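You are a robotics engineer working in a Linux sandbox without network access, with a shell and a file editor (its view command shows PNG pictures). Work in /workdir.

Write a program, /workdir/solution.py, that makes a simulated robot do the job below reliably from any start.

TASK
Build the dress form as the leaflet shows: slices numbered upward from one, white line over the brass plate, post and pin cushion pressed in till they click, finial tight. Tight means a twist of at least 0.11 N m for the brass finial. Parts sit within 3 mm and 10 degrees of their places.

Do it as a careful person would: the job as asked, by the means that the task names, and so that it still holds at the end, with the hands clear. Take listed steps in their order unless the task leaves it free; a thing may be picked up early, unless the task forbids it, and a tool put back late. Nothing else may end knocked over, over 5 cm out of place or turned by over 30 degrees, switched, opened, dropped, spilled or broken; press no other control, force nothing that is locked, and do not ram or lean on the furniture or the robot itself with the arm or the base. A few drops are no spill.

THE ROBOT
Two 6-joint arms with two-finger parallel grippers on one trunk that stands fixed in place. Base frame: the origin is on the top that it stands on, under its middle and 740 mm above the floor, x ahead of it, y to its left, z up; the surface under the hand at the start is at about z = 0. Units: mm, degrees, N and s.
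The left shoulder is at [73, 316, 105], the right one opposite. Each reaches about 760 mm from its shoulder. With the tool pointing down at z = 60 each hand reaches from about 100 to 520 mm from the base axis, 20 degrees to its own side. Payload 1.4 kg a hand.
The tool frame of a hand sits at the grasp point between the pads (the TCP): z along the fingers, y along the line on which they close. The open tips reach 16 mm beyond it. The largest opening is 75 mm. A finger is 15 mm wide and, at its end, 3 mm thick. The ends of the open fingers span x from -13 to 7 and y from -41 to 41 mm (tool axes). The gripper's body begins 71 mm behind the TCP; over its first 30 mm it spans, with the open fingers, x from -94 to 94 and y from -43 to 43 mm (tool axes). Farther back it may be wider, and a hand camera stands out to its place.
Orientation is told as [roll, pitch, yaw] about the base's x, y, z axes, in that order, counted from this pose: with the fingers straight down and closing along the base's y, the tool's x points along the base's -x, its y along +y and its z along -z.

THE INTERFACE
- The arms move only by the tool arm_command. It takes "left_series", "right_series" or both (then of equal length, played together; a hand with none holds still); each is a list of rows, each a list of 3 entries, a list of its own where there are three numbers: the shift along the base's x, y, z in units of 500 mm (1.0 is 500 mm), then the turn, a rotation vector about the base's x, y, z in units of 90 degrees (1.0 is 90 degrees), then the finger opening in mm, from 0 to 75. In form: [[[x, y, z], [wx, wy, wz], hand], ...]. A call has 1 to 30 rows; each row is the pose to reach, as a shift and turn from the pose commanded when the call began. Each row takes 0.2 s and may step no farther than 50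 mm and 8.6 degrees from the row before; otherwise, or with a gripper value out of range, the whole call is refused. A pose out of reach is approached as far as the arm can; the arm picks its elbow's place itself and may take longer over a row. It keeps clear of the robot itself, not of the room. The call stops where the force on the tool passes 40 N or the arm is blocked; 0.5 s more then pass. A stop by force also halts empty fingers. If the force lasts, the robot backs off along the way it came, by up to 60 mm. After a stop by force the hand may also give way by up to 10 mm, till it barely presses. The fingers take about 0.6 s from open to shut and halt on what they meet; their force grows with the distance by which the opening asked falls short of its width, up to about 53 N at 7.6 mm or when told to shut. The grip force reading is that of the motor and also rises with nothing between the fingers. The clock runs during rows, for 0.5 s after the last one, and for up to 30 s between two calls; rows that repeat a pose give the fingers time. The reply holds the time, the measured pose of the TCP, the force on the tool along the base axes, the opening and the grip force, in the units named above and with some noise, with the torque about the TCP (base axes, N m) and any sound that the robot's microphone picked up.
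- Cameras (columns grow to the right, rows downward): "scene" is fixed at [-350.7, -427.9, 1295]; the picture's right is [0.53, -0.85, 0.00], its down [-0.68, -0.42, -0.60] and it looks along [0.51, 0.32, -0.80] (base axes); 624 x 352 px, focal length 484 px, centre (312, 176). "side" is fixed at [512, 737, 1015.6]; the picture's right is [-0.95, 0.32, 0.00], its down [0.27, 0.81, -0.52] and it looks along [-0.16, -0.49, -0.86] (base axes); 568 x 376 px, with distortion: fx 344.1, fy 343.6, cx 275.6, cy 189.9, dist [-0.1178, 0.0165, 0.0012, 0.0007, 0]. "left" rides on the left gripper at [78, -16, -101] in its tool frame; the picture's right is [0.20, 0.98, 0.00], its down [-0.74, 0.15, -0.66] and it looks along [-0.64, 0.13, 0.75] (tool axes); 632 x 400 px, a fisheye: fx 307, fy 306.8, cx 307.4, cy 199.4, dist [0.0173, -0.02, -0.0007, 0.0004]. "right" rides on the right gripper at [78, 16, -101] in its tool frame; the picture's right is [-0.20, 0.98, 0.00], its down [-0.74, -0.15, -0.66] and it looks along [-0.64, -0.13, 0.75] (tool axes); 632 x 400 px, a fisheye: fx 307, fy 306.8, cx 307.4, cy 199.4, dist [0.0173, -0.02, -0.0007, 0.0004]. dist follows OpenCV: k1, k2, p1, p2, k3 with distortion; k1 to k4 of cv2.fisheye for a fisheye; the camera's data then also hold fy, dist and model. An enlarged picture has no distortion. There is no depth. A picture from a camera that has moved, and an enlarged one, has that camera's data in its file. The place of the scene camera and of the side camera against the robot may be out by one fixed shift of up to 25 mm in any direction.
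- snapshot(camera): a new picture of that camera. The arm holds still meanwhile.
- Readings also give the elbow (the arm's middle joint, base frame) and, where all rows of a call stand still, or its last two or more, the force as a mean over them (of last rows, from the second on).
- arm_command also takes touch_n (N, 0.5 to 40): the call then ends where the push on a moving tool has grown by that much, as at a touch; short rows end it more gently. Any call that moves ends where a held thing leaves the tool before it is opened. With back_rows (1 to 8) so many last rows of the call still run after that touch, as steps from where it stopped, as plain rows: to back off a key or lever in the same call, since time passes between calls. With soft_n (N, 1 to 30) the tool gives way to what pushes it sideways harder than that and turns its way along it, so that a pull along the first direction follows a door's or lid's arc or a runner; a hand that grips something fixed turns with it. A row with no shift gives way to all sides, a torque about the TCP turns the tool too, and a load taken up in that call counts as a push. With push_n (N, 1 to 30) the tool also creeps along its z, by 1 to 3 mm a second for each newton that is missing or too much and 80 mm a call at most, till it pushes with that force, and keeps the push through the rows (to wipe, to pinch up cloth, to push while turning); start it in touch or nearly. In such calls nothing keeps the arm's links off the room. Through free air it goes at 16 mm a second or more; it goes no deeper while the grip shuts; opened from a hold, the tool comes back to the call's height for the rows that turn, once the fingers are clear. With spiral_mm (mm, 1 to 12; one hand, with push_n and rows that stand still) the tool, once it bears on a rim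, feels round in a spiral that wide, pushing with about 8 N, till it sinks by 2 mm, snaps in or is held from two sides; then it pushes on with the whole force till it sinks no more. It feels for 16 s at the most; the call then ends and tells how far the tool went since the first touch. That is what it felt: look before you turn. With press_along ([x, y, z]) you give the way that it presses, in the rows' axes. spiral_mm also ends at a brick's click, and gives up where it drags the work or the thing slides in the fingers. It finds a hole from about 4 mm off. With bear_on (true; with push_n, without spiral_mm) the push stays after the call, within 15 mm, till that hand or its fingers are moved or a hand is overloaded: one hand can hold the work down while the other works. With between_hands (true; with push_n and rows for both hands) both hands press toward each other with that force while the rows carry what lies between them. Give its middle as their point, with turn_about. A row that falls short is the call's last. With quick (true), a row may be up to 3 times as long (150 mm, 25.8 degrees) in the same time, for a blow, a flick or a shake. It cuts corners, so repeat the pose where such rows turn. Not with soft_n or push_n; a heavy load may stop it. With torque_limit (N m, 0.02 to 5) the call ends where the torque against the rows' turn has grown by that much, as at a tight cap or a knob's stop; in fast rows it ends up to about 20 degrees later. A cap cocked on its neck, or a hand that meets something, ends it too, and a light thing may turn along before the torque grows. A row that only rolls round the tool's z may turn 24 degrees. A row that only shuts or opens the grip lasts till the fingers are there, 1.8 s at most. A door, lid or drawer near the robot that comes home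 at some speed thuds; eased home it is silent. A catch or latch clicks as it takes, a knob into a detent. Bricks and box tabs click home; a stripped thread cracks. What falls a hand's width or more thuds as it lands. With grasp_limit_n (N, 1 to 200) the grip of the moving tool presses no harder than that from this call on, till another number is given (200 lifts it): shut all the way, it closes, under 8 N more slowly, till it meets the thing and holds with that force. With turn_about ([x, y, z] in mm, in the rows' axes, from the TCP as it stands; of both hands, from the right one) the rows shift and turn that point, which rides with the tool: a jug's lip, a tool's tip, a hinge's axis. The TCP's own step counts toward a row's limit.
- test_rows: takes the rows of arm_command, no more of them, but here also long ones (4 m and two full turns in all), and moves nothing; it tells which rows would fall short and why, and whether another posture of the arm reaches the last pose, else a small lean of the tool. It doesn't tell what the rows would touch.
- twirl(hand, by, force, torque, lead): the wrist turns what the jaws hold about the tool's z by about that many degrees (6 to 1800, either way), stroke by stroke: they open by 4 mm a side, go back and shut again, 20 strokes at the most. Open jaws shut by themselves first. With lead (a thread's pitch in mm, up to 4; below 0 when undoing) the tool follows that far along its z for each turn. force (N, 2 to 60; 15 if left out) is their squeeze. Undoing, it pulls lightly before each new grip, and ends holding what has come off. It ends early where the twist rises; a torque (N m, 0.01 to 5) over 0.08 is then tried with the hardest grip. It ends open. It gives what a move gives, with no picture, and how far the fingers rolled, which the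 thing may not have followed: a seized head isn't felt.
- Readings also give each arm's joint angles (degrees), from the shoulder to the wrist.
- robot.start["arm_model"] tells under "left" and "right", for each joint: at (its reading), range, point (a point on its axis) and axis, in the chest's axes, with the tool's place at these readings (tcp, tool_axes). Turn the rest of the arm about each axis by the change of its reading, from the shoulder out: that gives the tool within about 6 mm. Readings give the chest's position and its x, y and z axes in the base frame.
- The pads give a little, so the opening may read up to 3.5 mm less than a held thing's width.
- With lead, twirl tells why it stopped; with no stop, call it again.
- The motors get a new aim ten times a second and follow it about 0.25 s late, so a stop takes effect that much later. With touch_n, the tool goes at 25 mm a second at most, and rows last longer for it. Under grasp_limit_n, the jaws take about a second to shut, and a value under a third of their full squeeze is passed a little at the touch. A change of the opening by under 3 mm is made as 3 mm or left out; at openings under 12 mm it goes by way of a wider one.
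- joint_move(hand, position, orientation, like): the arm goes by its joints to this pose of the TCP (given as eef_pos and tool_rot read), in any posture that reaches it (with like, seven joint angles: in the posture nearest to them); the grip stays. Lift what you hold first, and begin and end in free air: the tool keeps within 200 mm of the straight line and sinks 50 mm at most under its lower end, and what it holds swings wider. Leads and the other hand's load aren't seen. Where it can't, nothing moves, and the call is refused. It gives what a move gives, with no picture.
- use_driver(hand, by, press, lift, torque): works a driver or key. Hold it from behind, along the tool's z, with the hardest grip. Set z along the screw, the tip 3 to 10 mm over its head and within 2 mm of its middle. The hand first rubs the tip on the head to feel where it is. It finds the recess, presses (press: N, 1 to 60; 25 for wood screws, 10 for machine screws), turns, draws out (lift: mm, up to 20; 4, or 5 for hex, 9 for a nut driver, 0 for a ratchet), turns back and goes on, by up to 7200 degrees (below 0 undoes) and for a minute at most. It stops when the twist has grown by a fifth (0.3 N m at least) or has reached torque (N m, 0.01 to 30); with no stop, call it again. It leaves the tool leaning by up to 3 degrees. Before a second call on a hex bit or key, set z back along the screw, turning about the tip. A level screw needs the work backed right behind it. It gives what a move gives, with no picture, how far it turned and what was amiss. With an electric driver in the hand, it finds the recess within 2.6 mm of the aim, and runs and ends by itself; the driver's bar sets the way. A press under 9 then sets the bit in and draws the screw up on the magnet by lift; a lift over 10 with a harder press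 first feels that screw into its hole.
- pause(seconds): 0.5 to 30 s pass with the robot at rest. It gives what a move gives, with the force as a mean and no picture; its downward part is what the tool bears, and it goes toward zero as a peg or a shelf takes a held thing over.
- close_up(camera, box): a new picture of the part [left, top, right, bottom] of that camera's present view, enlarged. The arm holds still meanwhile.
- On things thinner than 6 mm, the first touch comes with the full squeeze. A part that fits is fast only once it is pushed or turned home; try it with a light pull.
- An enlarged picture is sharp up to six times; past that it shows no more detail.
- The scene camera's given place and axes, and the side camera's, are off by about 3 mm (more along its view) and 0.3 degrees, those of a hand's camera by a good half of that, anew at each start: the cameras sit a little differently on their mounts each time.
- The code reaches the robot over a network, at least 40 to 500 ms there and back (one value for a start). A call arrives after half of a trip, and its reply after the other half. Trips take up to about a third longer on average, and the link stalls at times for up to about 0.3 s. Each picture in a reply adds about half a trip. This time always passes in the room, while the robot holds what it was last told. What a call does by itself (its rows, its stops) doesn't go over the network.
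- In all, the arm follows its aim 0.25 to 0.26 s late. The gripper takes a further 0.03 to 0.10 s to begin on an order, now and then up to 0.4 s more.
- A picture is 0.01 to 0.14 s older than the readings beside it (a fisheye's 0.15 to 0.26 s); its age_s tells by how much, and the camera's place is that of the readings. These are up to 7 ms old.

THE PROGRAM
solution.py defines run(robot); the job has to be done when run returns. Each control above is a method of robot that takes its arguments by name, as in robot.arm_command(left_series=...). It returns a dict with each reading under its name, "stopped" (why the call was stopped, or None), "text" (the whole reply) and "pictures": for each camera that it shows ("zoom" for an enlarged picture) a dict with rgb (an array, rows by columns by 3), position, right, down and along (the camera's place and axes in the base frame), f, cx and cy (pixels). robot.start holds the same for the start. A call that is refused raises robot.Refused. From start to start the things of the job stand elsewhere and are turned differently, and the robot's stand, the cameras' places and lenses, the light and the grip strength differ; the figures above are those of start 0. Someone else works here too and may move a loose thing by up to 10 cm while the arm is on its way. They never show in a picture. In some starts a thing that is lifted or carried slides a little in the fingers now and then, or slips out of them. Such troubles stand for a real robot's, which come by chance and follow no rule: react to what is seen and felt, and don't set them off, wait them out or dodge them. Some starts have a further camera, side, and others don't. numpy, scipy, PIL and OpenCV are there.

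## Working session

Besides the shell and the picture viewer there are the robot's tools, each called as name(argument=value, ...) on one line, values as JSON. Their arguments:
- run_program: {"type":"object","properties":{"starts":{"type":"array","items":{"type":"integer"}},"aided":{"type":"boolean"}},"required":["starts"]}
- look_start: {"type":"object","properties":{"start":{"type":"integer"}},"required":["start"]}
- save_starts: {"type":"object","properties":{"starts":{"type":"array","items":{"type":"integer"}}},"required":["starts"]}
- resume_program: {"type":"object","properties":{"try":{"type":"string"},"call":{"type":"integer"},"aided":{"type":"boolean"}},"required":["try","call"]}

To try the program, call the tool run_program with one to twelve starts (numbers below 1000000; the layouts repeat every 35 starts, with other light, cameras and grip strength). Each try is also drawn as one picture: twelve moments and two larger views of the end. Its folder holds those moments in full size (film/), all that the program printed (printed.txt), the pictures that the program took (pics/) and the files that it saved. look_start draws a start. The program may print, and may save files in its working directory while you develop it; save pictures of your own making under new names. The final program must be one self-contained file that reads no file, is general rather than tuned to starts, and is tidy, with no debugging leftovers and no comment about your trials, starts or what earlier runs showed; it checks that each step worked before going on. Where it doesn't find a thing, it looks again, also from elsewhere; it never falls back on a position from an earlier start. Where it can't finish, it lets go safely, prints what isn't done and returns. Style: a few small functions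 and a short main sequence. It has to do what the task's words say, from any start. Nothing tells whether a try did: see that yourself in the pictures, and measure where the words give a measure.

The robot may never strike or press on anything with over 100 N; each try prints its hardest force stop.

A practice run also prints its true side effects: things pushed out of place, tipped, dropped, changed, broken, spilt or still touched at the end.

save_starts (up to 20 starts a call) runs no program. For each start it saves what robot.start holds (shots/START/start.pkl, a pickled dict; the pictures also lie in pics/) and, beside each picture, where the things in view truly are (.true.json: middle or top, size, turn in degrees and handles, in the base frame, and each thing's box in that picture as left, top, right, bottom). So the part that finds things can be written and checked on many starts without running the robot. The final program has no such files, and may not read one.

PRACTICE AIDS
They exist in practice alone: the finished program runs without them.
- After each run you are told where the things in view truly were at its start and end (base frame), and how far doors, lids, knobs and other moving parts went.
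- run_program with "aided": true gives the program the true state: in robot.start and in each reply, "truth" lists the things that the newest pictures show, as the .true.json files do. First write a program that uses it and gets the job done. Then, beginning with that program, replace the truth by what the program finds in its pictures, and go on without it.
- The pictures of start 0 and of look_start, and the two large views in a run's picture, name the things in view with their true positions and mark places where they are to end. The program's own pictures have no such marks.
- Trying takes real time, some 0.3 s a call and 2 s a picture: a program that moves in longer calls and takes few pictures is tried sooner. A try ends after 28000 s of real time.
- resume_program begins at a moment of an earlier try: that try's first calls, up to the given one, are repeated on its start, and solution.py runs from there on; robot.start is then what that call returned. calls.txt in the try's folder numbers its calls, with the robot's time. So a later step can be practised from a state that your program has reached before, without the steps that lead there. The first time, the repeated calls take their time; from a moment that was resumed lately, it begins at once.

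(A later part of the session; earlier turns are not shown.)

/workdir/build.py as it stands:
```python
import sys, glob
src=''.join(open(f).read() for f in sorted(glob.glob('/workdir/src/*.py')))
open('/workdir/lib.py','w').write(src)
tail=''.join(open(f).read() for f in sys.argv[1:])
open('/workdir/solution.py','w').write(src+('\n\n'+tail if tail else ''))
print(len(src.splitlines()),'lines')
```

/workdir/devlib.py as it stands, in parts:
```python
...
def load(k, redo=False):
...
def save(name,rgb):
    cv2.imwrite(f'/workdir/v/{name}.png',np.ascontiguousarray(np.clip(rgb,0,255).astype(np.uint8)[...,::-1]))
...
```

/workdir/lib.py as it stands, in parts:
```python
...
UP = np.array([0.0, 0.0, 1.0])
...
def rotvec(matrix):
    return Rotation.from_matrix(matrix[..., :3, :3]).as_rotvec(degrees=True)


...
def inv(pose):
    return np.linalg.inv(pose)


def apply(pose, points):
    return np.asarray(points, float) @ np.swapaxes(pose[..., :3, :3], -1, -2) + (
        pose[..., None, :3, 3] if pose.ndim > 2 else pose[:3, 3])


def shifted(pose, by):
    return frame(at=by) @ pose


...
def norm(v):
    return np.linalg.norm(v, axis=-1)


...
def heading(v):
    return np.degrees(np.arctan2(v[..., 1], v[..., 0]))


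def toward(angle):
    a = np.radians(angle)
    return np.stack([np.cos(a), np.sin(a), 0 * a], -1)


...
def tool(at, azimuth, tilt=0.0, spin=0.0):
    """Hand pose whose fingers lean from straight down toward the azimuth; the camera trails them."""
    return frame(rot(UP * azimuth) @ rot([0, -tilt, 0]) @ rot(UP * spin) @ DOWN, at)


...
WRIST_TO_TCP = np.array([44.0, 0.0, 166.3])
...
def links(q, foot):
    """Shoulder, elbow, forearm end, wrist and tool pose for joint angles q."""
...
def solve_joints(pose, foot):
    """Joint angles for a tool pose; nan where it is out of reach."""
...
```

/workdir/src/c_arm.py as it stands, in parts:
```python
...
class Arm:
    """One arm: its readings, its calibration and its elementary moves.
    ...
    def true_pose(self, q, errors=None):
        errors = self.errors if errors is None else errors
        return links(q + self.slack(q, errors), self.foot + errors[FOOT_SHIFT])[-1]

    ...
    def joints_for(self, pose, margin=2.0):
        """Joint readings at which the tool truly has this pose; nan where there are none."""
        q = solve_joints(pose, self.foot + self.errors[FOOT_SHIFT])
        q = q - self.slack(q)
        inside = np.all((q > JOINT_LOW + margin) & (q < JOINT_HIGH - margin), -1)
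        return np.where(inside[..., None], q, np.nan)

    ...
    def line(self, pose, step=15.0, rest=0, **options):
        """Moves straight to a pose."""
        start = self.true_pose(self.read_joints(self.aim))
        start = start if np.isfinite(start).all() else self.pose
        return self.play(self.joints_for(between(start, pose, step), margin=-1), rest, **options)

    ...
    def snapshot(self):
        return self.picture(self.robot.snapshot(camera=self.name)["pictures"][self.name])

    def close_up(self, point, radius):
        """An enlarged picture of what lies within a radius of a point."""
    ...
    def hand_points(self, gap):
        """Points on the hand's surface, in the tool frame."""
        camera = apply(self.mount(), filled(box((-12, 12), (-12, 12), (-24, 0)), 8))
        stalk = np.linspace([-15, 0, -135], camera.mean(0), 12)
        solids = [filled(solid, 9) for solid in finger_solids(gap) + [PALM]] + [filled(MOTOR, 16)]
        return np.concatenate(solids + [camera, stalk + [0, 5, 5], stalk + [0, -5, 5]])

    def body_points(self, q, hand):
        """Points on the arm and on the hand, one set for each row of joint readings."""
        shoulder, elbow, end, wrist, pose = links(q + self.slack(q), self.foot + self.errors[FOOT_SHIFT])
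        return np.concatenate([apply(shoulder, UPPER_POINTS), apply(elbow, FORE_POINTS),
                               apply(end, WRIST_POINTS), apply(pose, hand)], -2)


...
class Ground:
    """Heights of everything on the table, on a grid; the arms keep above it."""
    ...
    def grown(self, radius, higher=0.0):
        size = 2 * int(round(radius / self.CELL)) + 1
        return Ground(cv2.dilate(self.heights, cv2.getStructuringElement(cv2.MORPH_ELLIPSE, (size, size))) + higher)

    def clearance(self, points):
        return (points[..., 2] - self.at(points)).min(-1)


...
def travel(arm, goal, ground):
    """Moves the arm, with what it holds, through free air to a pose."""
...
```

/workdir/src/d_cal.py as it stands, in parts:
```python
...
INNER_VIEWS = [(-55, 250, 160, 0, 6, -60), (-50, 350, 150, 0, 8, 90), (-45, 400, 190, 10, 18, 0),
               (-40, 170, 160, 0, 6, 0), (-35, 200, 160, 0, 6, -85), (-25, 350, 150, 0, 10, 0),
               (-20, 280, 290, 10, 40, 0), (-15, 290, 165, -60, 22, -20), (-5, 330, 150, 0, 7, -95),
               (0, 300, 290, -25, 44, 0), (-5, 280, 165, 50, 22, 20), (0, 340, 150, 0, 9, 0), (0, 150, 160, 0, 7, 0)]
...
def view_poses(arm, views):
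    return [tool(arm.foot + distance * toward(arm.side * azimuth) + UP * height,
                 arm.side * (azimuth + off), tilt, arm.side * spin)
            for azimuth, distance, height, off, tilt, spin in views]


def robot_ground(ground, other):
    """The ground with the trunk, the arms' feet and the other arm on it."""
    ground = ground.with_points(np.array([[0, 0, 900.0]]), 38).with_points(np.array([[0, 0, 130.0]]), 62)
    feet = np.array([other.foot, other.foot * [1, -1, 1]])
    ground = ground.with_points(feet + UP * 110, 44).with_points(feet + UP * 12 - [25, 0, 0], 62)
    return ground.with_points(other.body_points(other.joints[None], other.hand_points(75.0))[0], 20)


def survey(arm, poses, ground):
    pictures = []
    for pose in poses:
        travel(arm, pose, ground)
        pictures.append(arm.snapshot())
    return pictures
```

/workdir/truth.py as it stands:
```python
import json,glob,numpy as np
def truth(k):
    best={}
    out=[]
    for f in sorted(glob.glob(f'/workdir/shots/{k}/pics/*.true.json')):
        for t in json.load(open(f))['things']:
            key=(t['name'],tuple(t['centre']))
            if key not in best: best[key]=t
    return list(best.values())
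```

View /workdir/v/a.png

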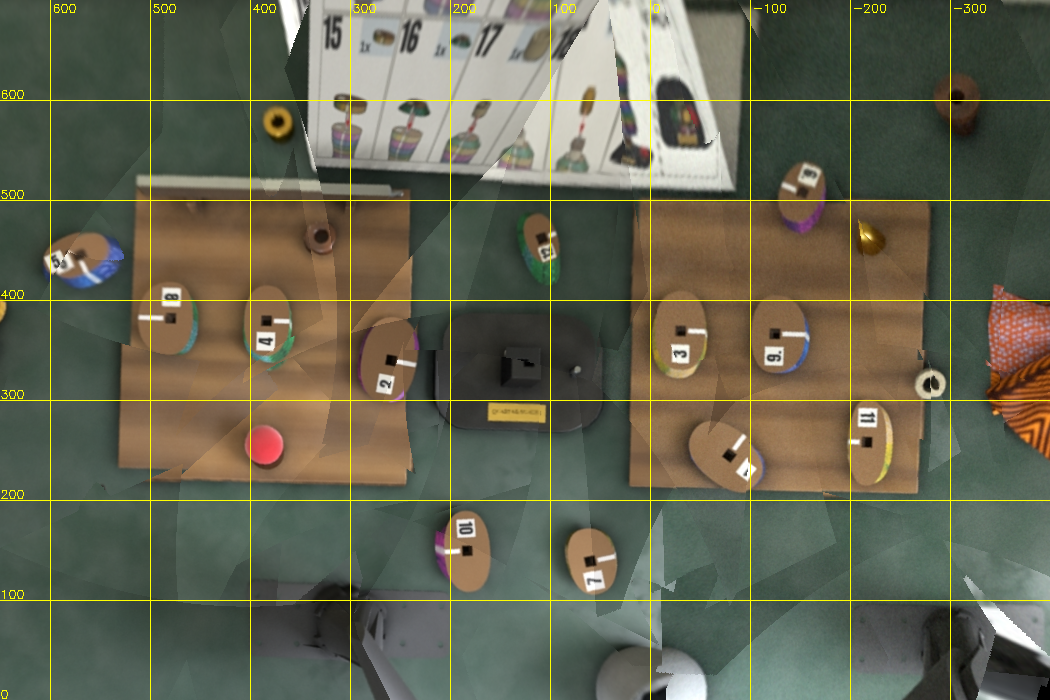

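```bash
cd /workdir && cat > dev/close.py <<'EOF'
def run(robot):
    import pickle, sys
    start, _ = pickle.load(open("/workdir/runs/007_start0/survey.pkl", "rb"))
    now, robot.start = robot.start, start
    arms = [Arm(robot, "left"), Arm(robot, "right")]
    for arm, e in zip(arms, pickle.load(open("/workdir/data/cal0.pkl", "rb"))[0]):
        arm.errors, arm.reply = e, now
        arm.aim = arm.reading
    X, Y = np.moveaxis(Ground.PLACES, -1, 0)
    ground = Ground(45 + 2 * np.maximum(0, X - 500) * (abs(Y - 130) < 235) + 900 * (X > 700) + 900 * (Y < -650))
    things = [dict(s5=(445, 570, 8, 50), s8=(382, 480, 15, 50), s4=(378, 384, 15, 50), ring=(463, 330, 12, 25), collar=(578, 373, 5, 25),
                   cushion=(255, 386, 18, 32), s2=(340, 260, 15, 50), s10=(150, 184, 7, 50), tip=(503, 262, 25, 30), post=(503, 385, 25, 140),
                   foot=(505, 505, 25, 30), base=(330, 130, 10, 100), socket=(330, 110, 25, 50), s12=(460, 108, 7, 50), s7=(138, 60, 7, 50)),
              dict(s3=(368, -30, 15, 50), s9=(365, -126, 15, 50), s1=(245, -78, 15, 50), s11=(258, -217, 15, 50), neck=(316, -279, 14, 25),
                   s6=(505, -152, 15, 50), finial=(462, -220, 20, 28), stem=(595, -306, 15, 36), socket=(330, 110, 25, 50))]
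    log = {}
    for k in (1, 0):
        arm, other = arms[k], arms[1 - k]
        here = robot_ground(ground, other)
        padded = here.grown(12, 12)
        for name, (x, y, z, radius) in things[k].items():
            point = np.array([x, y, z], float)
            radial = heading(point - arm.foot)
            for off, tilt, spin in ((0, 0, 0), (0, 35, 0), (60, 12, 35), (-60, 12, -35)):
                for distance in (75, 100, 130, 170, 220):
                    pose = tool(point, radial + off, tilt, spin)
                    pose = shifted(pose, -distance * pose[:3, 2])
                    q = arm.joints_for(pose)
                    if np.isfinite(q).all() and padded.clearance(arm.body_points(q[None], arm.hand_points(75)))[0] > 0:
                        travel(arm, pose, here)
                        picture = arm.close_up(point, radius)
                        log.setdefault(name, []).append(picture.__dict__)
                        if name in ("s4", "base"):
                            log.setdefault(name + "_wide", []).append(arm.snapshot().__dict__)
                        break
        travel(arm, view_poses(arm, INNER_VIEWS)[-1], here)
        pickle.dump(log, open("close.pkl", "wb"))
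    print({k: len(v) for k, v in log.items()})
EOF
python3 build.py dev/close.py
```

```text
659 lines
```

resume_program(try="007_start0", call=65)

```text
start 0: the program ran to its end; ended at 487 s after 184 calls; force stops 0; side effects: none; picture: runs/009_start0/film.png
truly, at the start (base frame, mm): brass collar middle [584.0, 397.0, 5.0], turned -152.0 degrees; turned stem middle [600.0, -292.0, 15.0], turned 14.0 degrees; blue body slice middle [243.0, -68.0, 15.0], turned 54.0 degrees; pink body slice middle [332.0, 273.0, 15.0], turned -9.0 degrees; yellow body slice middle [367.0, -18.0, 15.0], turned 0.0 degrees; green body slice middle [367.0, 396.0, 15.0], turned 0.0 degrees; blue body slice middle [433.0, 593.0, 7.0], turned -63.0 degrees; pink body slice middle [508.0, -137.0, 15.0], turned 161.0 degrees; yellow body slice middle [136.0, 63.0, 7.0], turned 14.0 degrees; green body slice middle [367.0, 495.0, 15.0], turned 180.0 degrees; blue body slice middle [367.0, -120.0, 15.0], turned 0.0 degrees; pink body slice middle [142.0, 191.0, 7.0], turned -175.0 degrees; yellow body slice middle [262.0, -210.0, 15.0], turned 180.0 degrees; green body slice middle [463.0, 122.0, 7.0], turned 22.0 degrees; linen neck middle [324.0, -270.0, 14.0], turned 30.0 degrees; neck ring middle [457.0, 344.0, 12.0], turned -170.0 degrees
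truly, at the end (base frame, mm): brass collar middle [584.0, 397.0, 5.0], turned -152.0 degrees; turned stem middle [600.0, -292.0, 15.0], turned 14.0 degrees; blue body slice middle [243.0, -68.0, 15.0], turned 54.0 degrees; pink body slice middle [332.0, 273.0, 15.0], turned -9.0 degrees; yellow body slice middle [367.0, -18.0, 15.0], turned 0.0 degrees; green body slice middle [367.0, 396.0, 15.0], turned 0.0 degrees; blue body slice middle [433.0, 593.0, 7.0], turned -63.0 degrees; pink body slice middle [508.0, -137.0, 15.0], turned 161.0 degrees; yellow body slice middle [136.0, 63.0, 7.0], turned 14.0 degrees; green body slice middle [367.0, 495.0, 15.0], turned 180.0 degrees; blue body slice middle [367.0, -120.0, 15.0], turned 0.0 degrees; pink body slice middle [142.0, 191.0, 7.0], turned -175.0 degrees; yellow body slice middle [262.0, -210.0, 15.0], turned 180.0 degrees; green body slice middle [463.0, 122.0, 7.0], turned 22.0 degrees; linen neck middle [324.0, -270.0, 14.0], turned 30.0 degrees; neck ring middle [457.0, 344.0, 12.0], turned -170.0 degrees
{'s3': 4, 's9': 4, 's1': 4, 's11': 4, 'neck': 4, 's6': 3, 'finial': 4, 'stem': 1, 'socket': 7, 's5': 3, 's8': 4, 's4': 4, 's4_wide': 4, 'ring': 3, 'collar': 1, 'cushion': 4, 's2': 4, 's10': 4, 'tip': 1, 'post': 2, 'foot': 3, 'base': 4, 'base_wide': 4, 's12': 3, 's7': 3}
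```

```bash
cd /workdir && cat > t6.py <<'EOF'
from devlib import *
import sys
log=pickle.load(open('runs/009_start0/close.pkl','rb'))
ims=[]
S=int(sys.argv[1]); C=int(sys.argv[2])
for n in sys.argv[3:]:
    for d in log[n]:
        im=cv2.resize(d['rgb'],(S,S),interpolation=cv2.INTER_AREA); cv2.putText(im,n,(3,14),0,.5,(255,255,0)); ims.append(im)
while len(ims)%C: ims.append(0*ims[0])
save('a',np.vstack([np.hstack(ims[i:i+C]) for i in range(0,len(ims),C)]))
EOF
python3 t6.py 300 6 ring collar cushion tip foot neck finial stem s12
```

```text
(no output)
```

View /workdir/v/a.png

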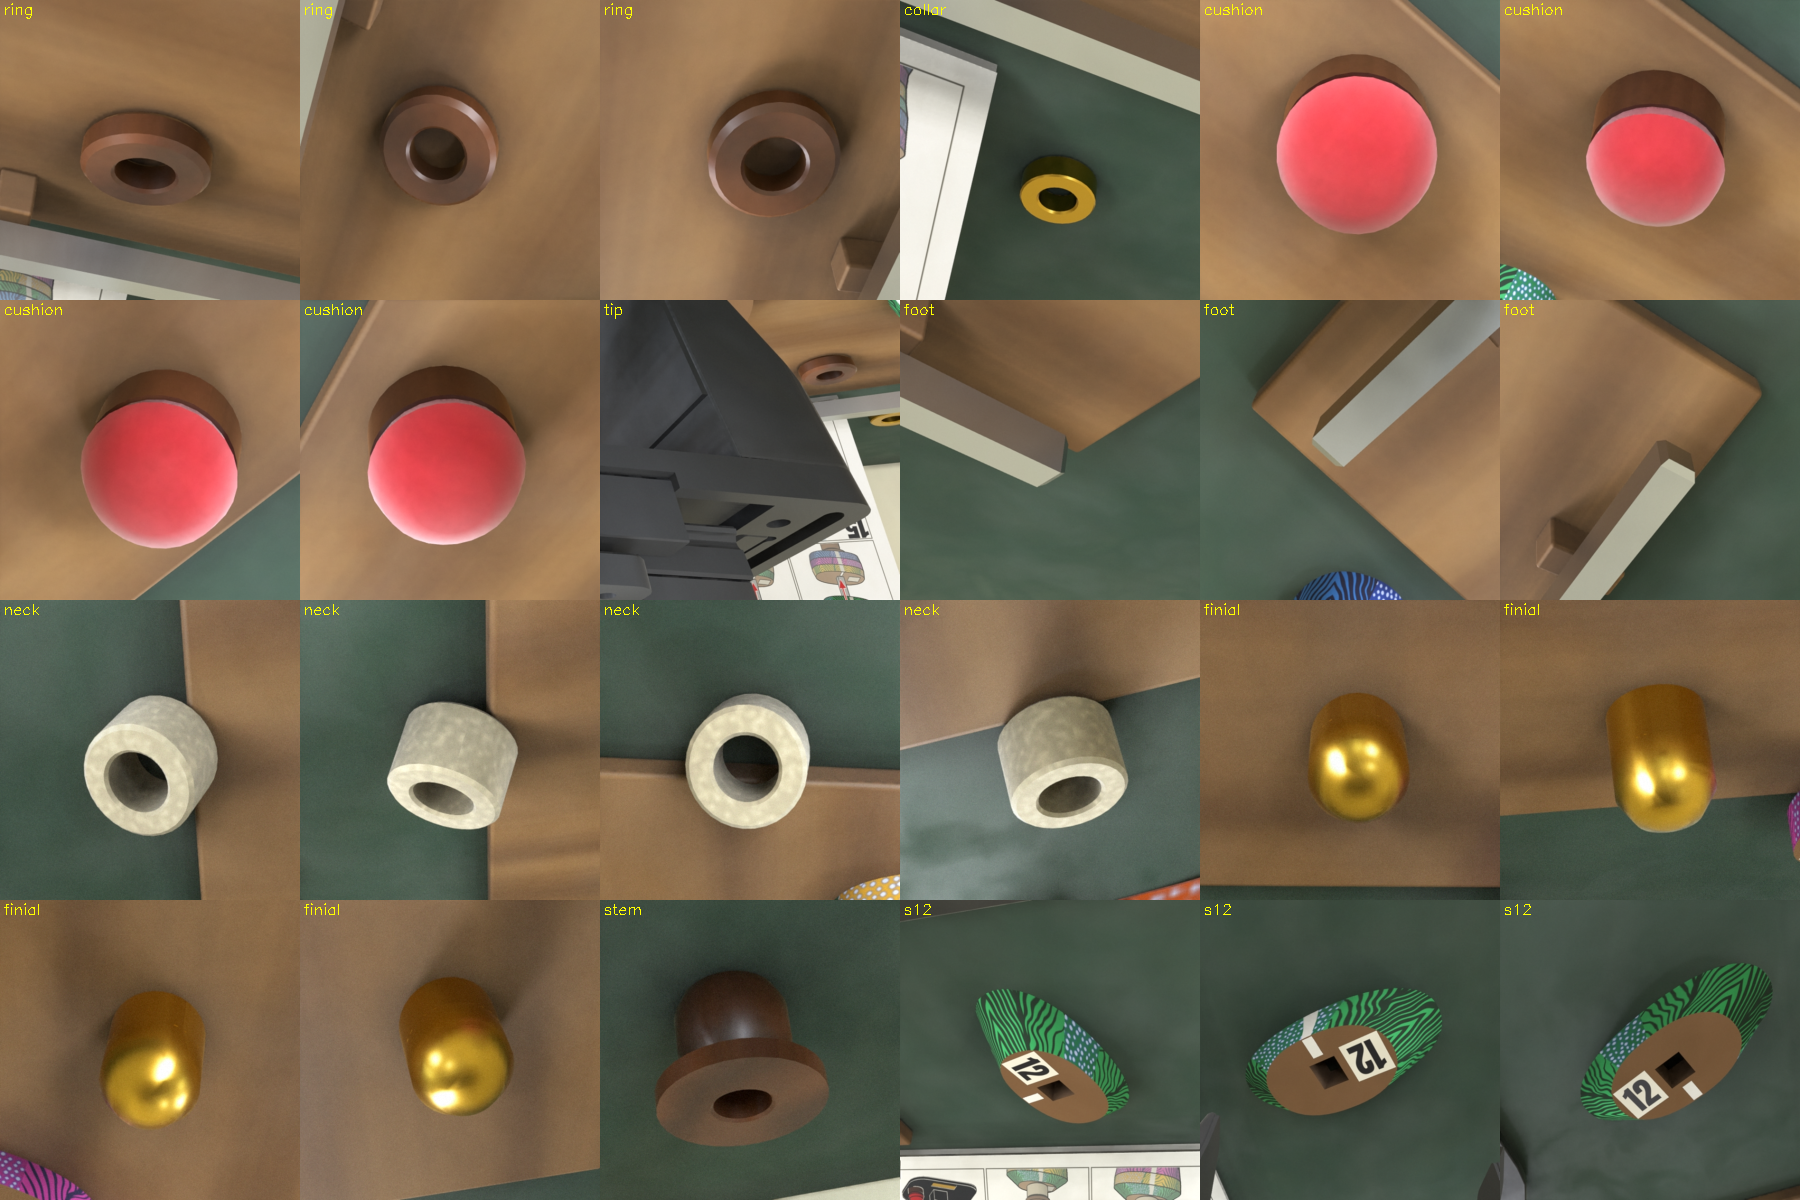

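```bash
cd /workdir && python3 - <<'EOF'
from devlib import *
np.set_printoptions(suppress=True,linewidth=220,precision=1)
log=pickle.load(open('runs/009_start0/close.pkl','rb'))
arms,pics,points=load(0); L=arms[0]
for n in ('s10','tip','post','foot'):
    for d in log[n]:
        T=L.true_pose(d['joints']); print(n,d['joints'],T[:3,3],T[:3,2], d['focal'])
EOF
python3 t6.py 380 5 socket post s1 s9 base
```

```text
s10 [-49.5 -16.1 127.9  71.1   0.6  -5.2] [154.  181.4  82.8] [ 0. -0. -1.] [1021.3 1021.3]
s10 [-48.3 -29.  130.9  73.   -0.3  -6.2] [143.2 196.7 100. ] [ 0.1 -0.1 -1. ] [1125.4 1125.4]
s10 [-48.  -34.2 135.5  74.5   5.6  47.8] [123.9 190.4  90.2] [ 0.2 -0.  -1. ] [1158.5 1158.5]
s10 [-49.  -35.1 136.6  74.9   2.1   9. ] [119.5 215.3  87. ] [ 0.1 -0.1 -1. ] [1258.5 1258.5]
tip [-48.8 -34.9 136.6  74.9   2.1   8.5] [120.2 215.7  86.9] [ 0.1 -0.1 -1. ] [1190.7 1190.7]
post [-48.8 -35.  136.6  74.9   2.1   8.5] [120.2 215.7  87. ] [ 0.1 -0.1 -1. ] [295.9 295.9]
post [ 12.6  33.9  59.6  83.8  -9.7 -98.3] [489.8 399.3 123.8] [ 0.1 -0.2 -1. ] [499.7 499.7]
foot [25.9 18.1 97.1 33.3  0.5 -3.8] [466.2 486.4  82.8] [ 0.5  0.2 -0.8] [1652.5 1652.5]
foot [25.8 46.  44.3 86.8 11.6 91.3] [503.1 489.8 101.7] [ 0.   0.2 -1. ] [1616.7 1616.7]
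foot [ 25.8  45.6  45.7  85.3  -9.6 -97.3] [493.3 513.5  98.8] [ 0.2 -0.1 -1. ] [1624.1 1624.1]
```

View /workdir/v/a.png

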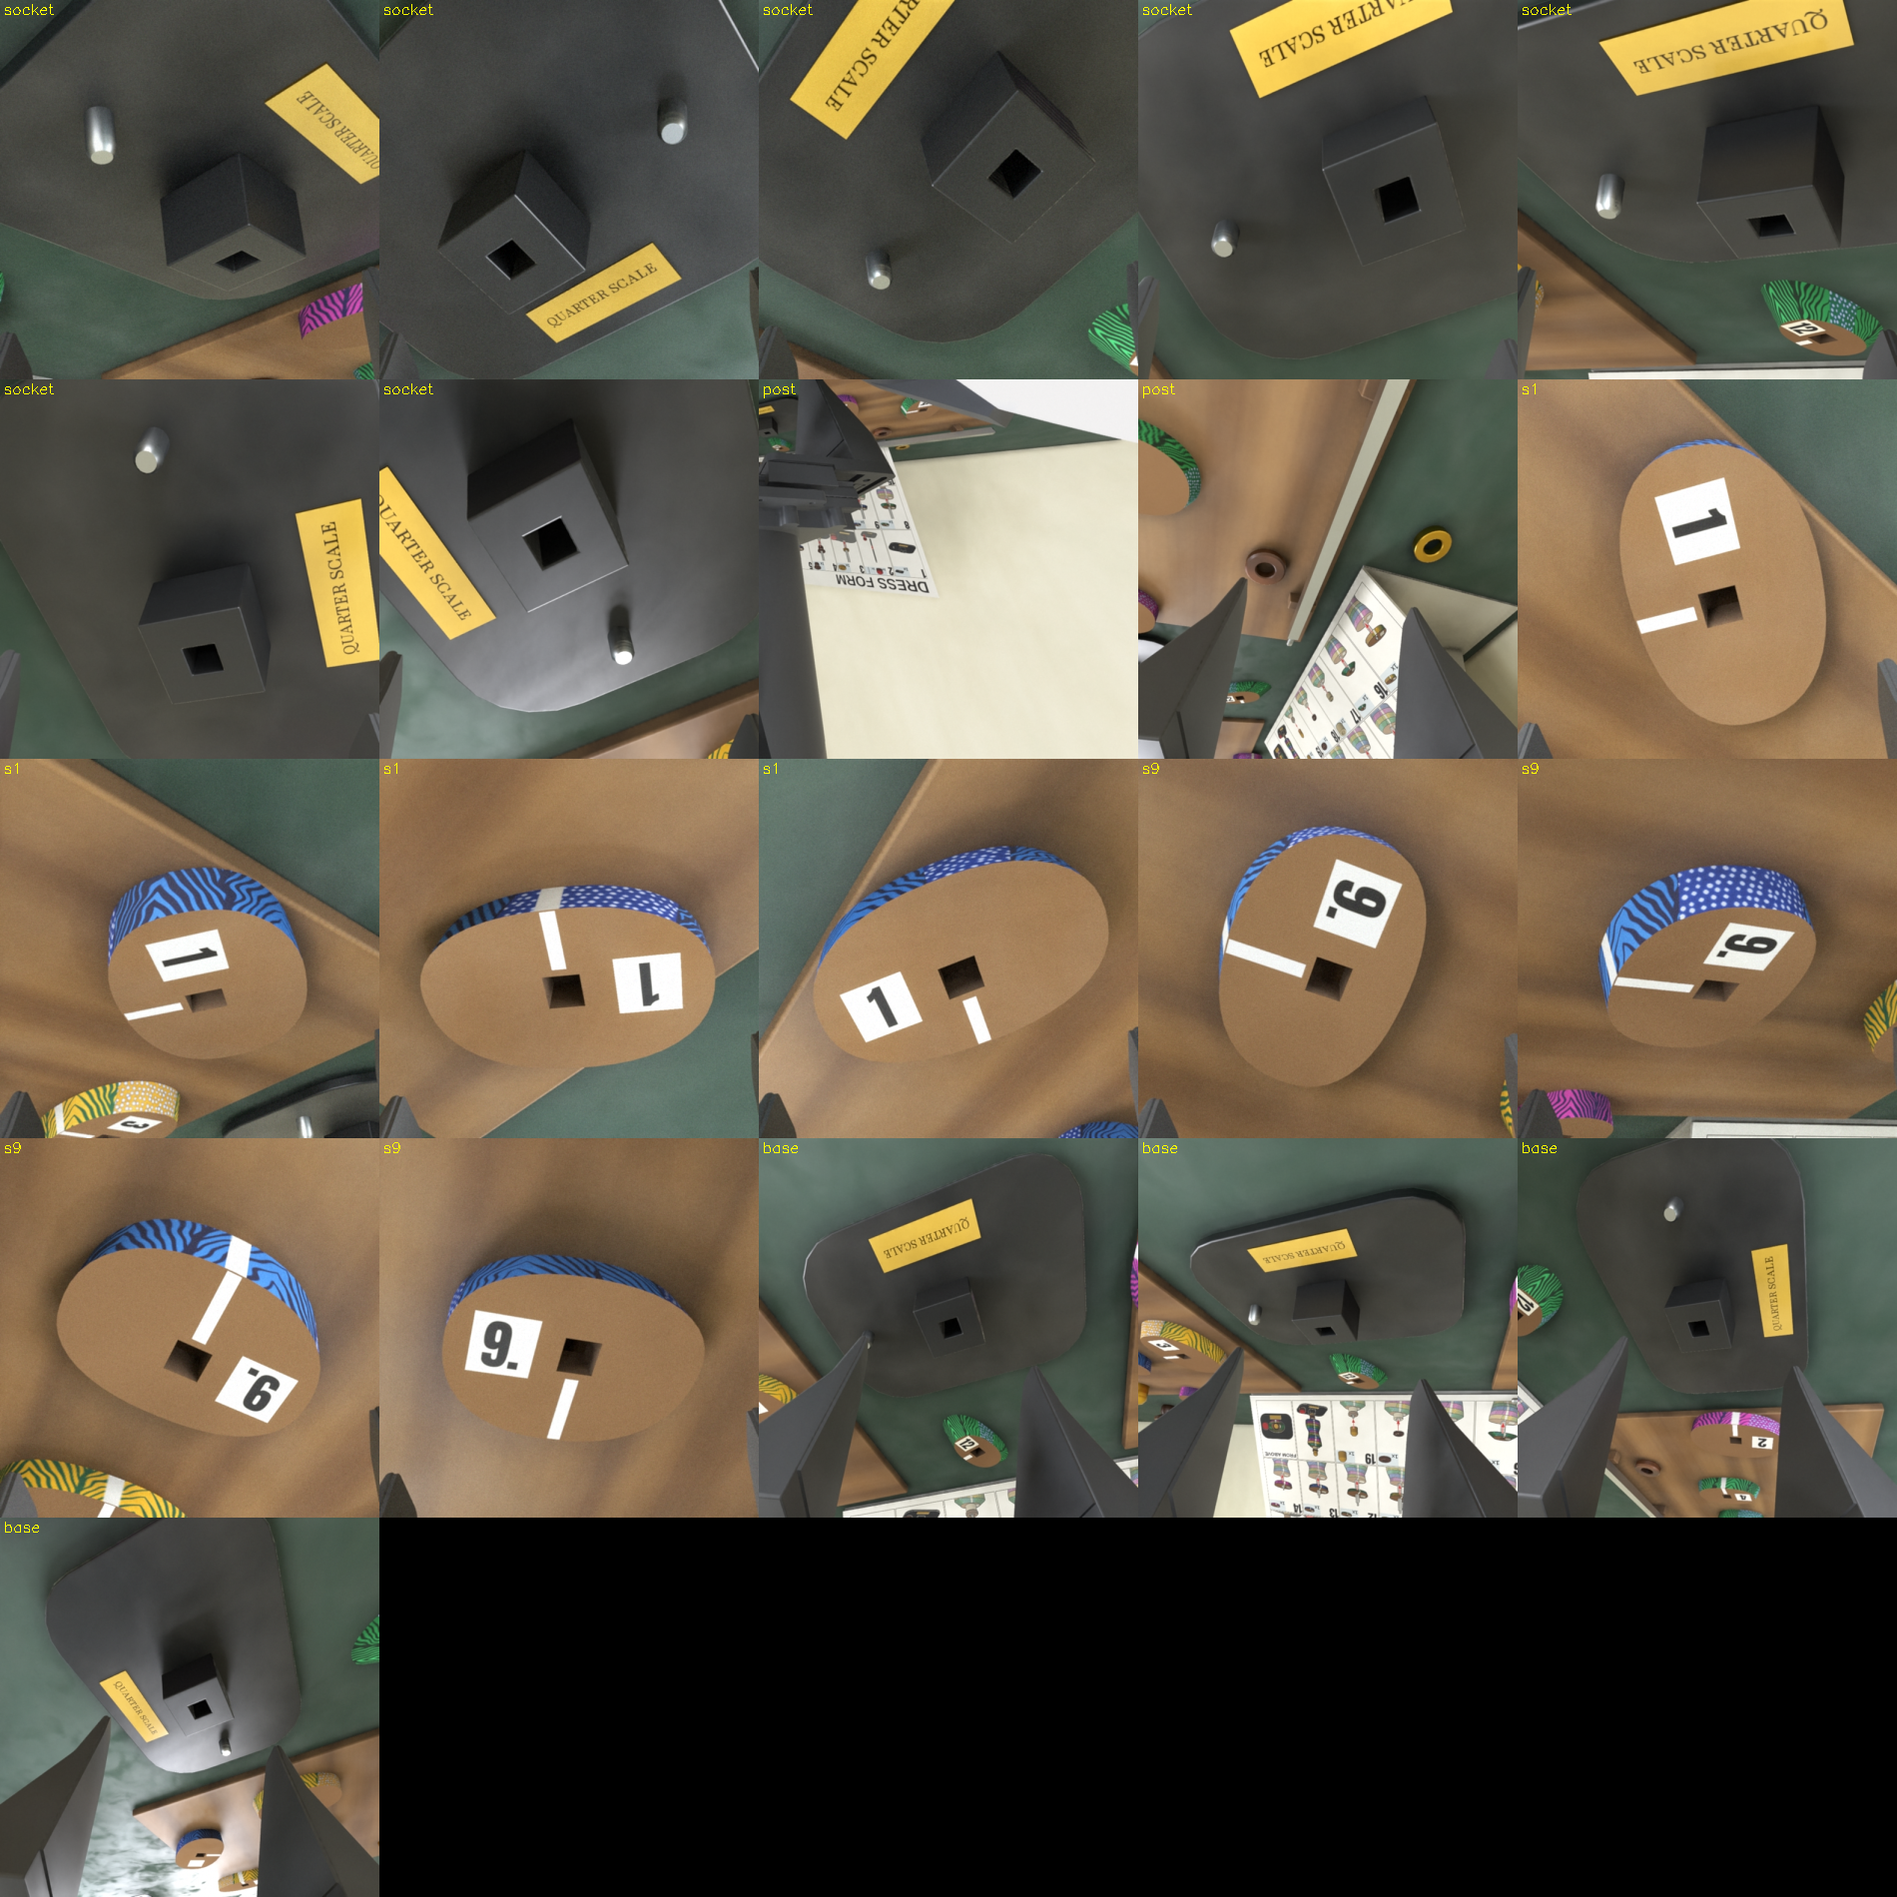

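```bash
cd /workdir && cat > dev/resume0.py <<'EOF'
def resumed(robot, k=0):
    import pickle, glob
    start, _ = pickle.load(open(sorted(glob.glob(f"/workdir/runs/*_start{k}/survey.pkl"))[0], "rb"))
    now, robot.start = robot.start, start
    arms = [Arm(robot, "left"), Arm(robot, "right")]
    for arm, e in zip(arms, pickle.load(open(f"/workdir/data/cal{k}.pkl", "rb"))[0]):
        arm.errors, arm.reply = e, now
        arm.aim = arm.reading
    return arms


EOF
cat > dev/probe.py <<'EOF'
def run(robot):
    import pickle
    arms = resumed(robot)
    arm = arms[0]
    X, Y = np.moveaxis(Ground.PLACES, -1, 0)
    ground = robot_ground(Ground(45 + 0 * X), arms[1])
    log = []
    travel(arm, tool(arm.foot + [300, 0, 130], 0), ground)
    now = arm.reading
    out = open("probe.txt", "w")
    for az in (0, -50, -90, 70):
      for z in (25, 90, 160):
        for tilt, spin in ((0, 0), (0, 90), (0, -90), (20, 0), (40, 0), (65, 0)):
            if az != 0 and (z == 160 or tilt > 20):
                continue
            poses = [tool(arm.foot + r * toward(az) + UP * z, az, tilt, spin) for r in range(300, 60, -10)]
            rows = [[((p[:3, 3] - now[:3, 3]) / 500).tolist(), (rotvec(p @ inv(now)) / 90).tolist(), 75.0] for p in poses]
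            try:
                text = robot.test_rows(left_series=rows)["text"]
            except Exception as e:
                text = repr(e)
            log.append((az, z, tilt, spin, text))
            print(az, z, tilt, spin, text.replace("\n", " | "), file=out)
    pickle.dump(log, open("probe.pkl", "wb"))
    p = tool(arm.foot + 250 * toward(-50) + UP * 90, -50)
    travel(arm, p, ground)
    arm.line(tool(arm.foot + 100 * toward(-50) + UP * 90, -50))
    print(arm.reply["stopped"], [l for l in arm.reply["text"].splitlines() if not l.startswith(("right", "chest"))], file=out)
EOF
python3 build.py dev/resume0.py dev/probe.py
```

```text
659 lines
```

resume_program(try="007_start0", call=65)

```text
start 0: the program ran to its end; ended at 137 s after 46 calls; force stops 0; side effects: none; picture: runs/010_start0/film.png
truly, at the start (base frame, mm): brass collar middle [584.0, 397.0, 5.0], turned -152.0 degrees; turned stem middle [600.0, -292.0, 15.0], turned 14.0 degrees; blue body slice middle [243.0, -68.0, 15.0], turned 54.0 degrees; pink body slice middle [332.0, 273.0, 15.0], turned -9.0 degrees; yellow body slice middle [367.0, -18.0, 15.0], turned 0.0 degrees; green body slice middle [367.0, 396.0, 15.0], turned 0.0 degrees; blue body slice middle [433.0, 593.0, 7.0], turned -63.0 degrees; pink body slice middle [508.0, -137.0, 15.0], turned 161.0 degrees; yellow body slice middle [136.0, 63.0, 7.0], turned 14.0 degrees; green body slice middle [367.0, 495.0, 15.0], turned 180.0 degrees; blue body slice middle [367.0, -120.0, 15.0], turned 0.0 degrees; pink body slice middle [142.0, 191.0, 7.0], turned -175.0 degrees; yellow body slice middle [262.0, -210.0, 15.0], turned 180.0 degrees; green body slice middle [463.0, 122.0, 7.0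], turned 22.0 degrees; linen neck middle [324.0, -270.0, 14.0], turned 30.0 degrees; neck ring middle [457.0, 344.0, 12.0], turned -170.0 degrees
truly, at the end (base frame, mm): brass collar middle [584.0, 397.0, 5.0], turned -152.0 degrees; turned stem middle [600.0, -292.0, 15.0], turned 14.0 degrees; blue body slice middle [243.0, -68.0, 15.0], turned 54.0 degrees; pink body slice middle [332.0, 273.0, 15.0], turned -9.0 degrees; yellow body slice middle [367.0, -18.0, 15.0], turned 0.0 degrees; green body slice middle [367.0, 396.0, 15.0], turned 0.0 degrees; blue body slice middle [433.0, 593.0, 7.0], turned -63.0 degrees; pink body slice middle [508.0, -137.0, 15.0], turned 161.0 degrees; yellow body slice middle [136.0, 63.0, 7.0], turned 14.0 degrees; green body slice middle [367.0, 495.0, 15.0], turned 180.0 degrees; blue body slice middle [367.0, -120.0, 15.0], turned 0.0 degrees; pink body slice middle [142.0, 191.0, 7.0], turned -175.0 degrees; yellow body slice middle [262.0, -210.0, 15.0], turned 180.0 degrees; green body slice middle [463.0, 122.0, 7.0], turned 22.0 degrees; linen neck middle [324.0, -270.0, 14.0], turned 30.0 degrees; neck ring middle [457.0, 344.0, 12.0], turned -170.0 degrees
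```

```bash
cd /workdir && f=$(ls -d runs/*_start0 | tail -1); head -4 $f/probe.txt | cut -c1-900; tail -1 $f/probe.txt
```

```text
0 25 0 0 left hand would fall short: row 16, 17, 18, 19, 20, 21, 22, 23, 24 (row 16: the arm would meet the robot's body; short by 11.0 mm and 0.0 degrees; no clear posture reaches the last pose from here)
0 25 0 90 left hand would fall short: row 19, 20, 21, 22, 23, 24 (row 19: the arm would meet the robot's body; short by 10.0 mm and 0.0 degrees; no clear posture reaches the last pose from here)
0 25 0 -90 left hand would fall short: row 19, 20, 21, 22, 23, 24 (row 19: the arm would meet the robot's body; short by 8.0 mm and 0.0 degrees; no clear posture reaches the last pose from here)
0 25 20 0 left hand would fall short: row 12, 13, 14, 15, 16, 17, 18, 19, 20, 21, 22, 23, 24 (row 12: the arm would meet the robot's body; short by 8.0 mm and 0.0 degrees; no clear posture reaches the last pose from here)
None ['t: 136.5', 'left_eef_pos: [143.5, 220.0, 92.8]', 'left_tool_rot: [0.7, 3.0, -52.8]', 'left_wrist_force: [1.2, 0.4, 0.4]', 'left_wrist_torque: [0.0, 0.01, 0.02]', 'left_finger_gap: 75.0', 'left_gripper_force: 0.2', 'left_joint angles: [47.3, -22.3, 0.0, 130.3, 74.9, 91.0, -5.5]', 'left_elbow: [6.1, 359.2, 349.0]', "left hand out of reach, approached as far as the arm can: row 10 (row 10: the arm would meet the robot's body; short by 8.0 mm and 0.0 degrees)", "left joints allow a turn about the tool's z of: [80.0, -70.0]"]
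```

```bash
cd /workdir && python3 - <<'EOF'
import pickle,re
from devlib import *
np.set_printoptions(suppress=True,linewidth=220,precision=0)
arms,_,_=load(0); L=arms[0]
for az,z,tilt,spin,text in pickle.load(open('runs/010_start0/probe.pkl','rb')):
    m=re.search(r'\(row (\d+): ([^;]*); short by ([\d.]+) mm and ([\d.]+)',text)
    if not m: print(az,z,tilt,spin,text[:100]); continue
    r=310-10*int(m[1]); rr=r+float(m[3])
    T=tool(L.foot+rr*toward(az)+UP*z,az,tilt,spin); q=solve_joints(T,L.foot)
    cam=apply(T,[85,-18,-110])-L.foot; W=apply(T,-WRIST_TO_TCP)-L.foot
    print(az,z,tilt,spin,'r',r,m[2][:32],m[3],m[4],'q',q,'cam r,z',round(norm(cam[:2])),round(cam[2]),'W',round(norm(W[:2])),round(W[2]))
EOF
```

```text
0 25 0 0 r 150 the arm would meet the robot's b 11.0 0.0 q [  0. -10. 137.  53.  -0.   0.] cam r,z 78 135 W 205 191
0 25 0 90 r 120 the arm would meet the robot's b 10.0 0.0 q [ 19. -28. 149.  60.  -0.  71.] cam r,z 171 135 W 137 191
0 25 0 -90 r 120 the arm would meet the robot's b 8.0 0.0 q [-19. -29. 149.  60.  -0. -71.] cam r,z 139 135 W 135 191
0 25 20 0 r 190 the arm would meet the robot's b 8.0 0.0 q [  0. -22. 145.  37.  -0.   0.] cam r,z 82 99 W 182 196
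0 25 40 0 r 190 the arm would meet the robot's b 6.0 0.0 q [  0. -47. 162.  25.  -0.   0.] cam r,z 63 55 W 123 181
0 25 65 0 r 260 joint 3 at its end (1 is at the  11.0 0.0 q [  0. -33. 176. -28.  -0.   0.] cam r,z 137 -6 W 139 135
0 90 0 0 r 110 the arm would meet the robot's b 4.0 0.0 q [  0. -26. 132.  73.  -0.   0.] cam r,z 34 200 W 158 256
0 90 0 90 r 110 the arm would meet the robot's b 6.0 0.0 q [ 21. -34. 136.  78.  -0.  69.] cam r,z 159 200 W 124 256
0 90 0 -90 r 110 the arm would meet the robot's b 5.0 0.0 q [-21. -34. 136.  78.  -0. -69.] cam r,z 129 200 W 123 256
0 90 20 0 r 160 the arm would meet the robot's b 12.0 0.0 q [  0. -32. 135.  57.  -0.   0.] cam r,z 57 164 W 156 261
0 90 40 0 r 210 the arm would meet the robot's b 7.0 0.0 q [  0. -42. 145.  36.  -0.   0.] cam r,z 83 120 W 144 246
0 90 65 0 r 190 the arm would meet the robot's b 9.0 0.0 q [  0. -80. 165.  29.  -0.   0.] cam r,z 66 59 W 67 200
0 160 0 0 r 110 joint 4 at its end (1 is at the  9.0 0.0 q [  0. -23. 115.  88.  -0.   0.] cam r,z 38 270 W 163 326
0 160 0 90 r 150 joint 4 at its end (1 is at the  8.0 0.0 q [ 16. -23. 115.  88.  -0.  74.] cam r,z 195 270 W 164 326
0 160 0 -90 r 150 joint 4 at its end (1 is at the  6.0 0.0 q [-16. -23. 115.  88.  -0. -74.] cam r,z 162 270 W 162 326
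0 160 20 0 every row is in reach
0 160 40 0 every row is in reach
0 160 65 0 r 200 the arm would meet the robot's b 12.0 0.0 q [  0. -67. 149.  32.  -0.   0.] cam r,z 78 129 W 80 270
-50 25 0 0 r 150 the arm would meet the robot's b 11.0 0.0 q [-50. -10. 137.  53.  -0.  -0.] cam r,z 78 135 W 205 191
-50 25 0 90 r 120 the arm would meet the robot's b 9.0 0.0 q [-31. -28. 149.  60.  -0.  71.] cam r,z 170 135 W 136 191
-50 25 0 -90 r 140 the arm would meet the robot's b 12.0 0.0 q [-66. -22. 145.  57.  -0. -74.] cam r,z 159 135 W 158 191
-50 25 20 0 r 190 the arm would meet the robot's b 11.0 0.0 q [-50. -22. 145.  37.  -0.  -0.] cam r,z 85 99 W 185 196
-50 90 0 0 r 110 the arm would meet the robot's b 5.0 0.0 q [-50. -25. 132.  73.  -0.   0.] cam r,z 35 200 W 159 256
-50 90 0 90 r 110 the arm would meet the robot's b 6.0 0.0 q [-29. -34. 136.  78.  -0.  69.] cam r,z 159 200 W 124 256
-50 90 0 -90 r 110 the arm would meet the robot's b 5.0 0.0 q [-71. -34. 136.  78.  -0. -69.] cam r,z 129 200 W 123 256
-50 90 20 0 r 160 the arm would meet the robot's b 12.0 0.0 q [-50. -32. 135.  57.  -0.  -0.] cam r,z 57 164 W 156 261
-90 25 0 0 r 300 the arm would meet the robot's b 50.0 10.0 q [-90.  30.  90.  60.  -0.   0.] cam r,z 266 135 W 394 191
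-90 25 0 90 r 300 the arm would meet the robot's b 51.0 0.0 q [-83.  21. 102.  56.  -0.  83.] cam r,z 379 135 W 354 191
-90 25 0 -90 r 300 the arm would meet the robot's b 65.0 26.0 q [-97.  24.  98.  58.  -0. -83.] cam r,z 357 135 W 368 191
-90 25 20 0 r 300 the arm would meet the robot's b 47.0 10.0 q [-90.  12. 115.  33.  -0.   0.] cam r,z 230 99 W 331 196
-90 90 0 0 r 300 the arm would meet the robot's b 21.0 4.0 q [-90.  21.  88.  71.  -0.   0.] cam r,z 237 200 W 365 256
-90 90 0 90 r 300 the arm would meet the robot's b 31.0 0.0 q [-82.  14.  97.  69.  -0.  82.] cam r,z 359 200 W 334 256
-90 90 0 -90 r 300 the arm would meet the robot's b 41.0 17.0 q [-97.  16.  94.  70.  -0. -83.] cam r,z 334 200 W 344 256
-90 90 20 0 r 300 the arm would meet the robot's b 20.0 4.0 q [-90.   2. 110.  48.  -0.   0.] cam r,z 203 164 W 304 261
70 25 0 0 r 150 the arm would meet the robot's b 12.0 0.0 q [ 70. -10. 137.  53.  -0.  -0.] cam r,z 79 135 W 206 191
70 25 0 90 r 150 the arm would meet the robot's b 11.0 0.0 q [ 85. -20. 144.  56.  -0.  75.] cam r,z 198 135 W 167 191
70 25 0 -90 r 150 the arm would meet the robot's b 5.0 0.0 q [ 54. -21. 145.  56.  -0. -74.] cam r,z 161 135 W 161 191
70 25 20 0 r 190 the arm would meet the robot's b 10.0 0.0 q [ 70. -22. 145.  37.  -0.   0.] cam r,z 84 99 W 184 196
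70 90 0 0 r 110 the arm would meet the robot's b 4.0 0.0 q [ 70. -26. 132.  73.  -0.  -0.] cam r,z 34 200 W 158 256
70 90 0 90 r 110 the arm would meet the robot's b 8.0 0.0 q [ 90. -34. 136.  77.  -0.  70.] cam r,z 160 200 W 126 256
70 90 0 -90 r 110 the arm would meet the robot's b 6.0 0.0 q [ 49. -34. 136.  78.  -0. -69.] cam r,z 130 200 W 124 256
70 90 20 0 r 160 the arm would meet the robot's b 11.0 0.0 q [ 70. -33. 136.  57.   0.   0.] cam r,z 56 164 W 155 261
```

```bash
cd /workdir && python3 - <<'EOF'
import pickle,re
from devlib import *
np.set_printoptions(suppress=True,linewidth=220,precision=0)
arms,_,_=load(0); L=arms[0]
H=L.hand_points(75)
def seg(P,a,b):
    t=np.clip((P-a)@(b-a)/((b-a)@(b-a)),0,1); d=norm(P-a-t[:,None]*(b-a)); return round(d.min()),H[d.argmin()]
for az,z,tilt,spin,text in pickle.load(open('runs/010_start0/probe.pkl','rb')):
    m=re.search(r'\(row (\d+): ([^;]*); short by ([\d.]+) mm and ([\d.]+)',text)
    if not m or 'body' not in m[2] or az==-90: continue
    r=310-10*int(m[1]); rr=r+float(m[3])
    T=tool(L.foot+rr*toward(az)+UP*z,az,tilt,spin); q=solve_joints(T,L.foot)
    sh,el,*_=links(q,L.foot); P=apply(T,H)
    print(az,z,tilt,spin,'r',rr,'shoulder',*seg(P,apply(sh,[0,-25,0]),apply(sh,[0,25,0])),'upper',*seg(P,sh[:3,3],el[:3,3]),'base',*seg(P,L.foot,L.foot+UP*60),'plate',*seg(P,L.foot+[0,-70,0],L.foot+[0,70,0]))
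EOF
```

```text
0 25 0 0 r 161.0 shoulder 48 [ 103.  -10. -111.] upper 44 [ 103.  -10. -111.] base 93 [ 88.  -7. -93.] plate 138 [ 88.  -7. -93.]
0 25 0 90 r 130.0 shoulder 43 [ 11.  60. -78.] upper 51 [ -7.  60. -78.] base 74 [  3.  58. -55.] plate 89 [-20.  44.  -0.]
0 25 0 -90 r 128.0 shoulder 41 [ 11. -60. -78.] upper 49 [ -7. -60. -78.] base 72 [  3. -58. -55.] plate 88 [-20. -44.  -0.]
0 25 20 0 r 198.0 shoulder 44 [ 103.  -10. -111.] upper 46 [ 103.  -10. -111.] base 72 [ 103.  -10. -111.] plate 113 [ 103.  -10. -111.]
0 25 40 0 r 196.0 shoulder 48 [  85.  -13. -126.] upper 48 [  86.   -7. -126.] base 47 [ 103.  -10. -111.] plate 63 [ 103.  -10. -111.]
0 90 0 0 r 114.0 shoulder 78 [ 88.  -7. -93.] upper 34 [ 103.  -10. -111.] base 117 [  6. -38.   6.] plate 133 [  3. -38.  16.]
0 90 0 90 r 116.0 shoulder 40 [  8.  51. -26.] upper 48 [ -8.  51. -26.] base 77 [-1. 40. 16.] plate 106 [-9. 40. 16.]
0 90 0 -90 r 115.0 shoulder 39 [  8. -51. -26.] upper 47 [ -8. -51. -26.] base 76 [ -1. -40.  16.] plate 105 [ -9. -40.  16.]
0 90 20 0 r 172.0 shoulder 55 [  96.   -9. -102.] upper 44 [ 103.  -10. -111.] base 104 [ 92.  -8. -97.] plate 158 [ 88.  -7. -93.]
0 90 40 0 r 217.0 shoulder 47 [ 103.  -10. -111.] upper 48 [ 103.  -10. -111.] base 83 [ 103.  -10. -111.] plate 127 [ 103.  -10. -111.]
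0 90 65 0 r 199.0 shoulder 46 [  81.  -30. -126.] upper 49 [  86.   -7. -126.] base 49 [  86.   -7. -126.] plate 70 [ 103.  -10. -111.]
0 160 65 0 r 212.0 shoulder 48 [  99.   -9. -115.] upper 49 [  99.   -9. -115.] base 87 [ 103.  -10. -111.] plate 132 [ 103.  -10. -111.]
-50 25 0 0 r 161.0 shoulder 48 [ 103.  -10. -111.] upper 44 [ 103.  -10. -111.] base 93 [ 88.  -7. -93.] plate 103 [  6. -42.   6.]
-50 25 0 90 r 129.0 shoulder 42 [ 11.  60. -78.] upper 50 [ -7.  60. -78.] base 73 [  3.  58. -55.] plate 54 [ 6. 42.  6.]
-50 25 0 -90 r 152.0 shoulder 66 [ 11. -60. -78.] upper 72 [ -7. -60. -78.] base 95 [  2. -60. -62.] plate 65 [-25. -46.  -7.]
-50 25 20 0 r 201.0 shoulder 47 [ 103.  -10. -111.] upper 48 [ 103.  -10. -111.] base 75 [ 103.  -10. -111.] plate 93 [ 83. -31. -93.]
-50 90 0 0 r 115.0 shoulder 78 [ 88.  -7. -93.] upper 35 [ 103.  -10. -111.] base 118 [  6. -38.   6.] plate 94 [  3. -40.  16.]
-50 90 0 90 r 116.0 shoulder 40 [  8.  51. -26.] upper 48 [ -8.  51. -26.] base 77 [-1. 40. 16.] plate 87 [ 3. 40. 16.]
-50 90 0 -90 r 115.0 shoulder 39 [  8. -51. -26.] upper 47 [ -8. -51. -26.] base 76 [ -1. -40.  16.] plate 85 [ -9. -40.  16.]
-50 90 20 0 r 172.0 shoulder 55 [  96.   -9. -102.] upper 44 [ 103.  -10. -111.] base 104 [ 92.  -8. -97.] plate 141 [  6. -42.   6.]
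70 25 0 0 r 162.0 shoulder 49 [ 103.  -10. -111.] upper 44 [ 103.  -10. -111.] base 94 [ 92.  -8. -97.] plate 93 [ 6. 38.  6.]
70 25 0 90 r 161.0 shoulder 75 [ 11.  60. -78.] upper 81 [ -7.  60. -78.] base 104 [  2.  60. -62.] plate 57 [-12.  42.  11.]
70 25 0 -90 r 155.0 shoulder 69 [ 11. -60. -78.] upper 75 [ -7. -60. -78.] base 98 [  2. -60. -62.] plate 53 [  4. -42.  11.]
70 25 20 0 r 200.0 shoulder 46 [ 103.  -10. -111.] upper 47 [ 103.  -10. -111.] base 74 [ 103.  -10. -111.] plate 90 [ 88.  -7. -93.]
70 90 0 0 r 114.0 shoulder 78 [ 88.  -7. -93.] upper 34 [ 103.  -10. -111.] base 117 [ 6. 38.  6.] plate 88 [ 3. 38. 16.]
70 90 0 90 r 118.0 shoulder 42 [  8.  51. -26.] upper 50 [ -8.  51. -26.] base 79 [-1. 40. 16.] plate 76 [-9. 40. 16.]
70 90 0 -90 r 116.0 shoulder 40 [  8. -51. -26.] upper 48 [ -8. -51. -26.] base 77 [ -1. -40.  16.] plate 78 [  3. -40.  16.]
70 90 20 0 r 171.0 shoulder 55 [  96.   -9. -102.] upper 43 [ 103.  -10. -111.] base 104 [ 92.  -8. -97.] plate 131 [ 4. 38. 11.]
```

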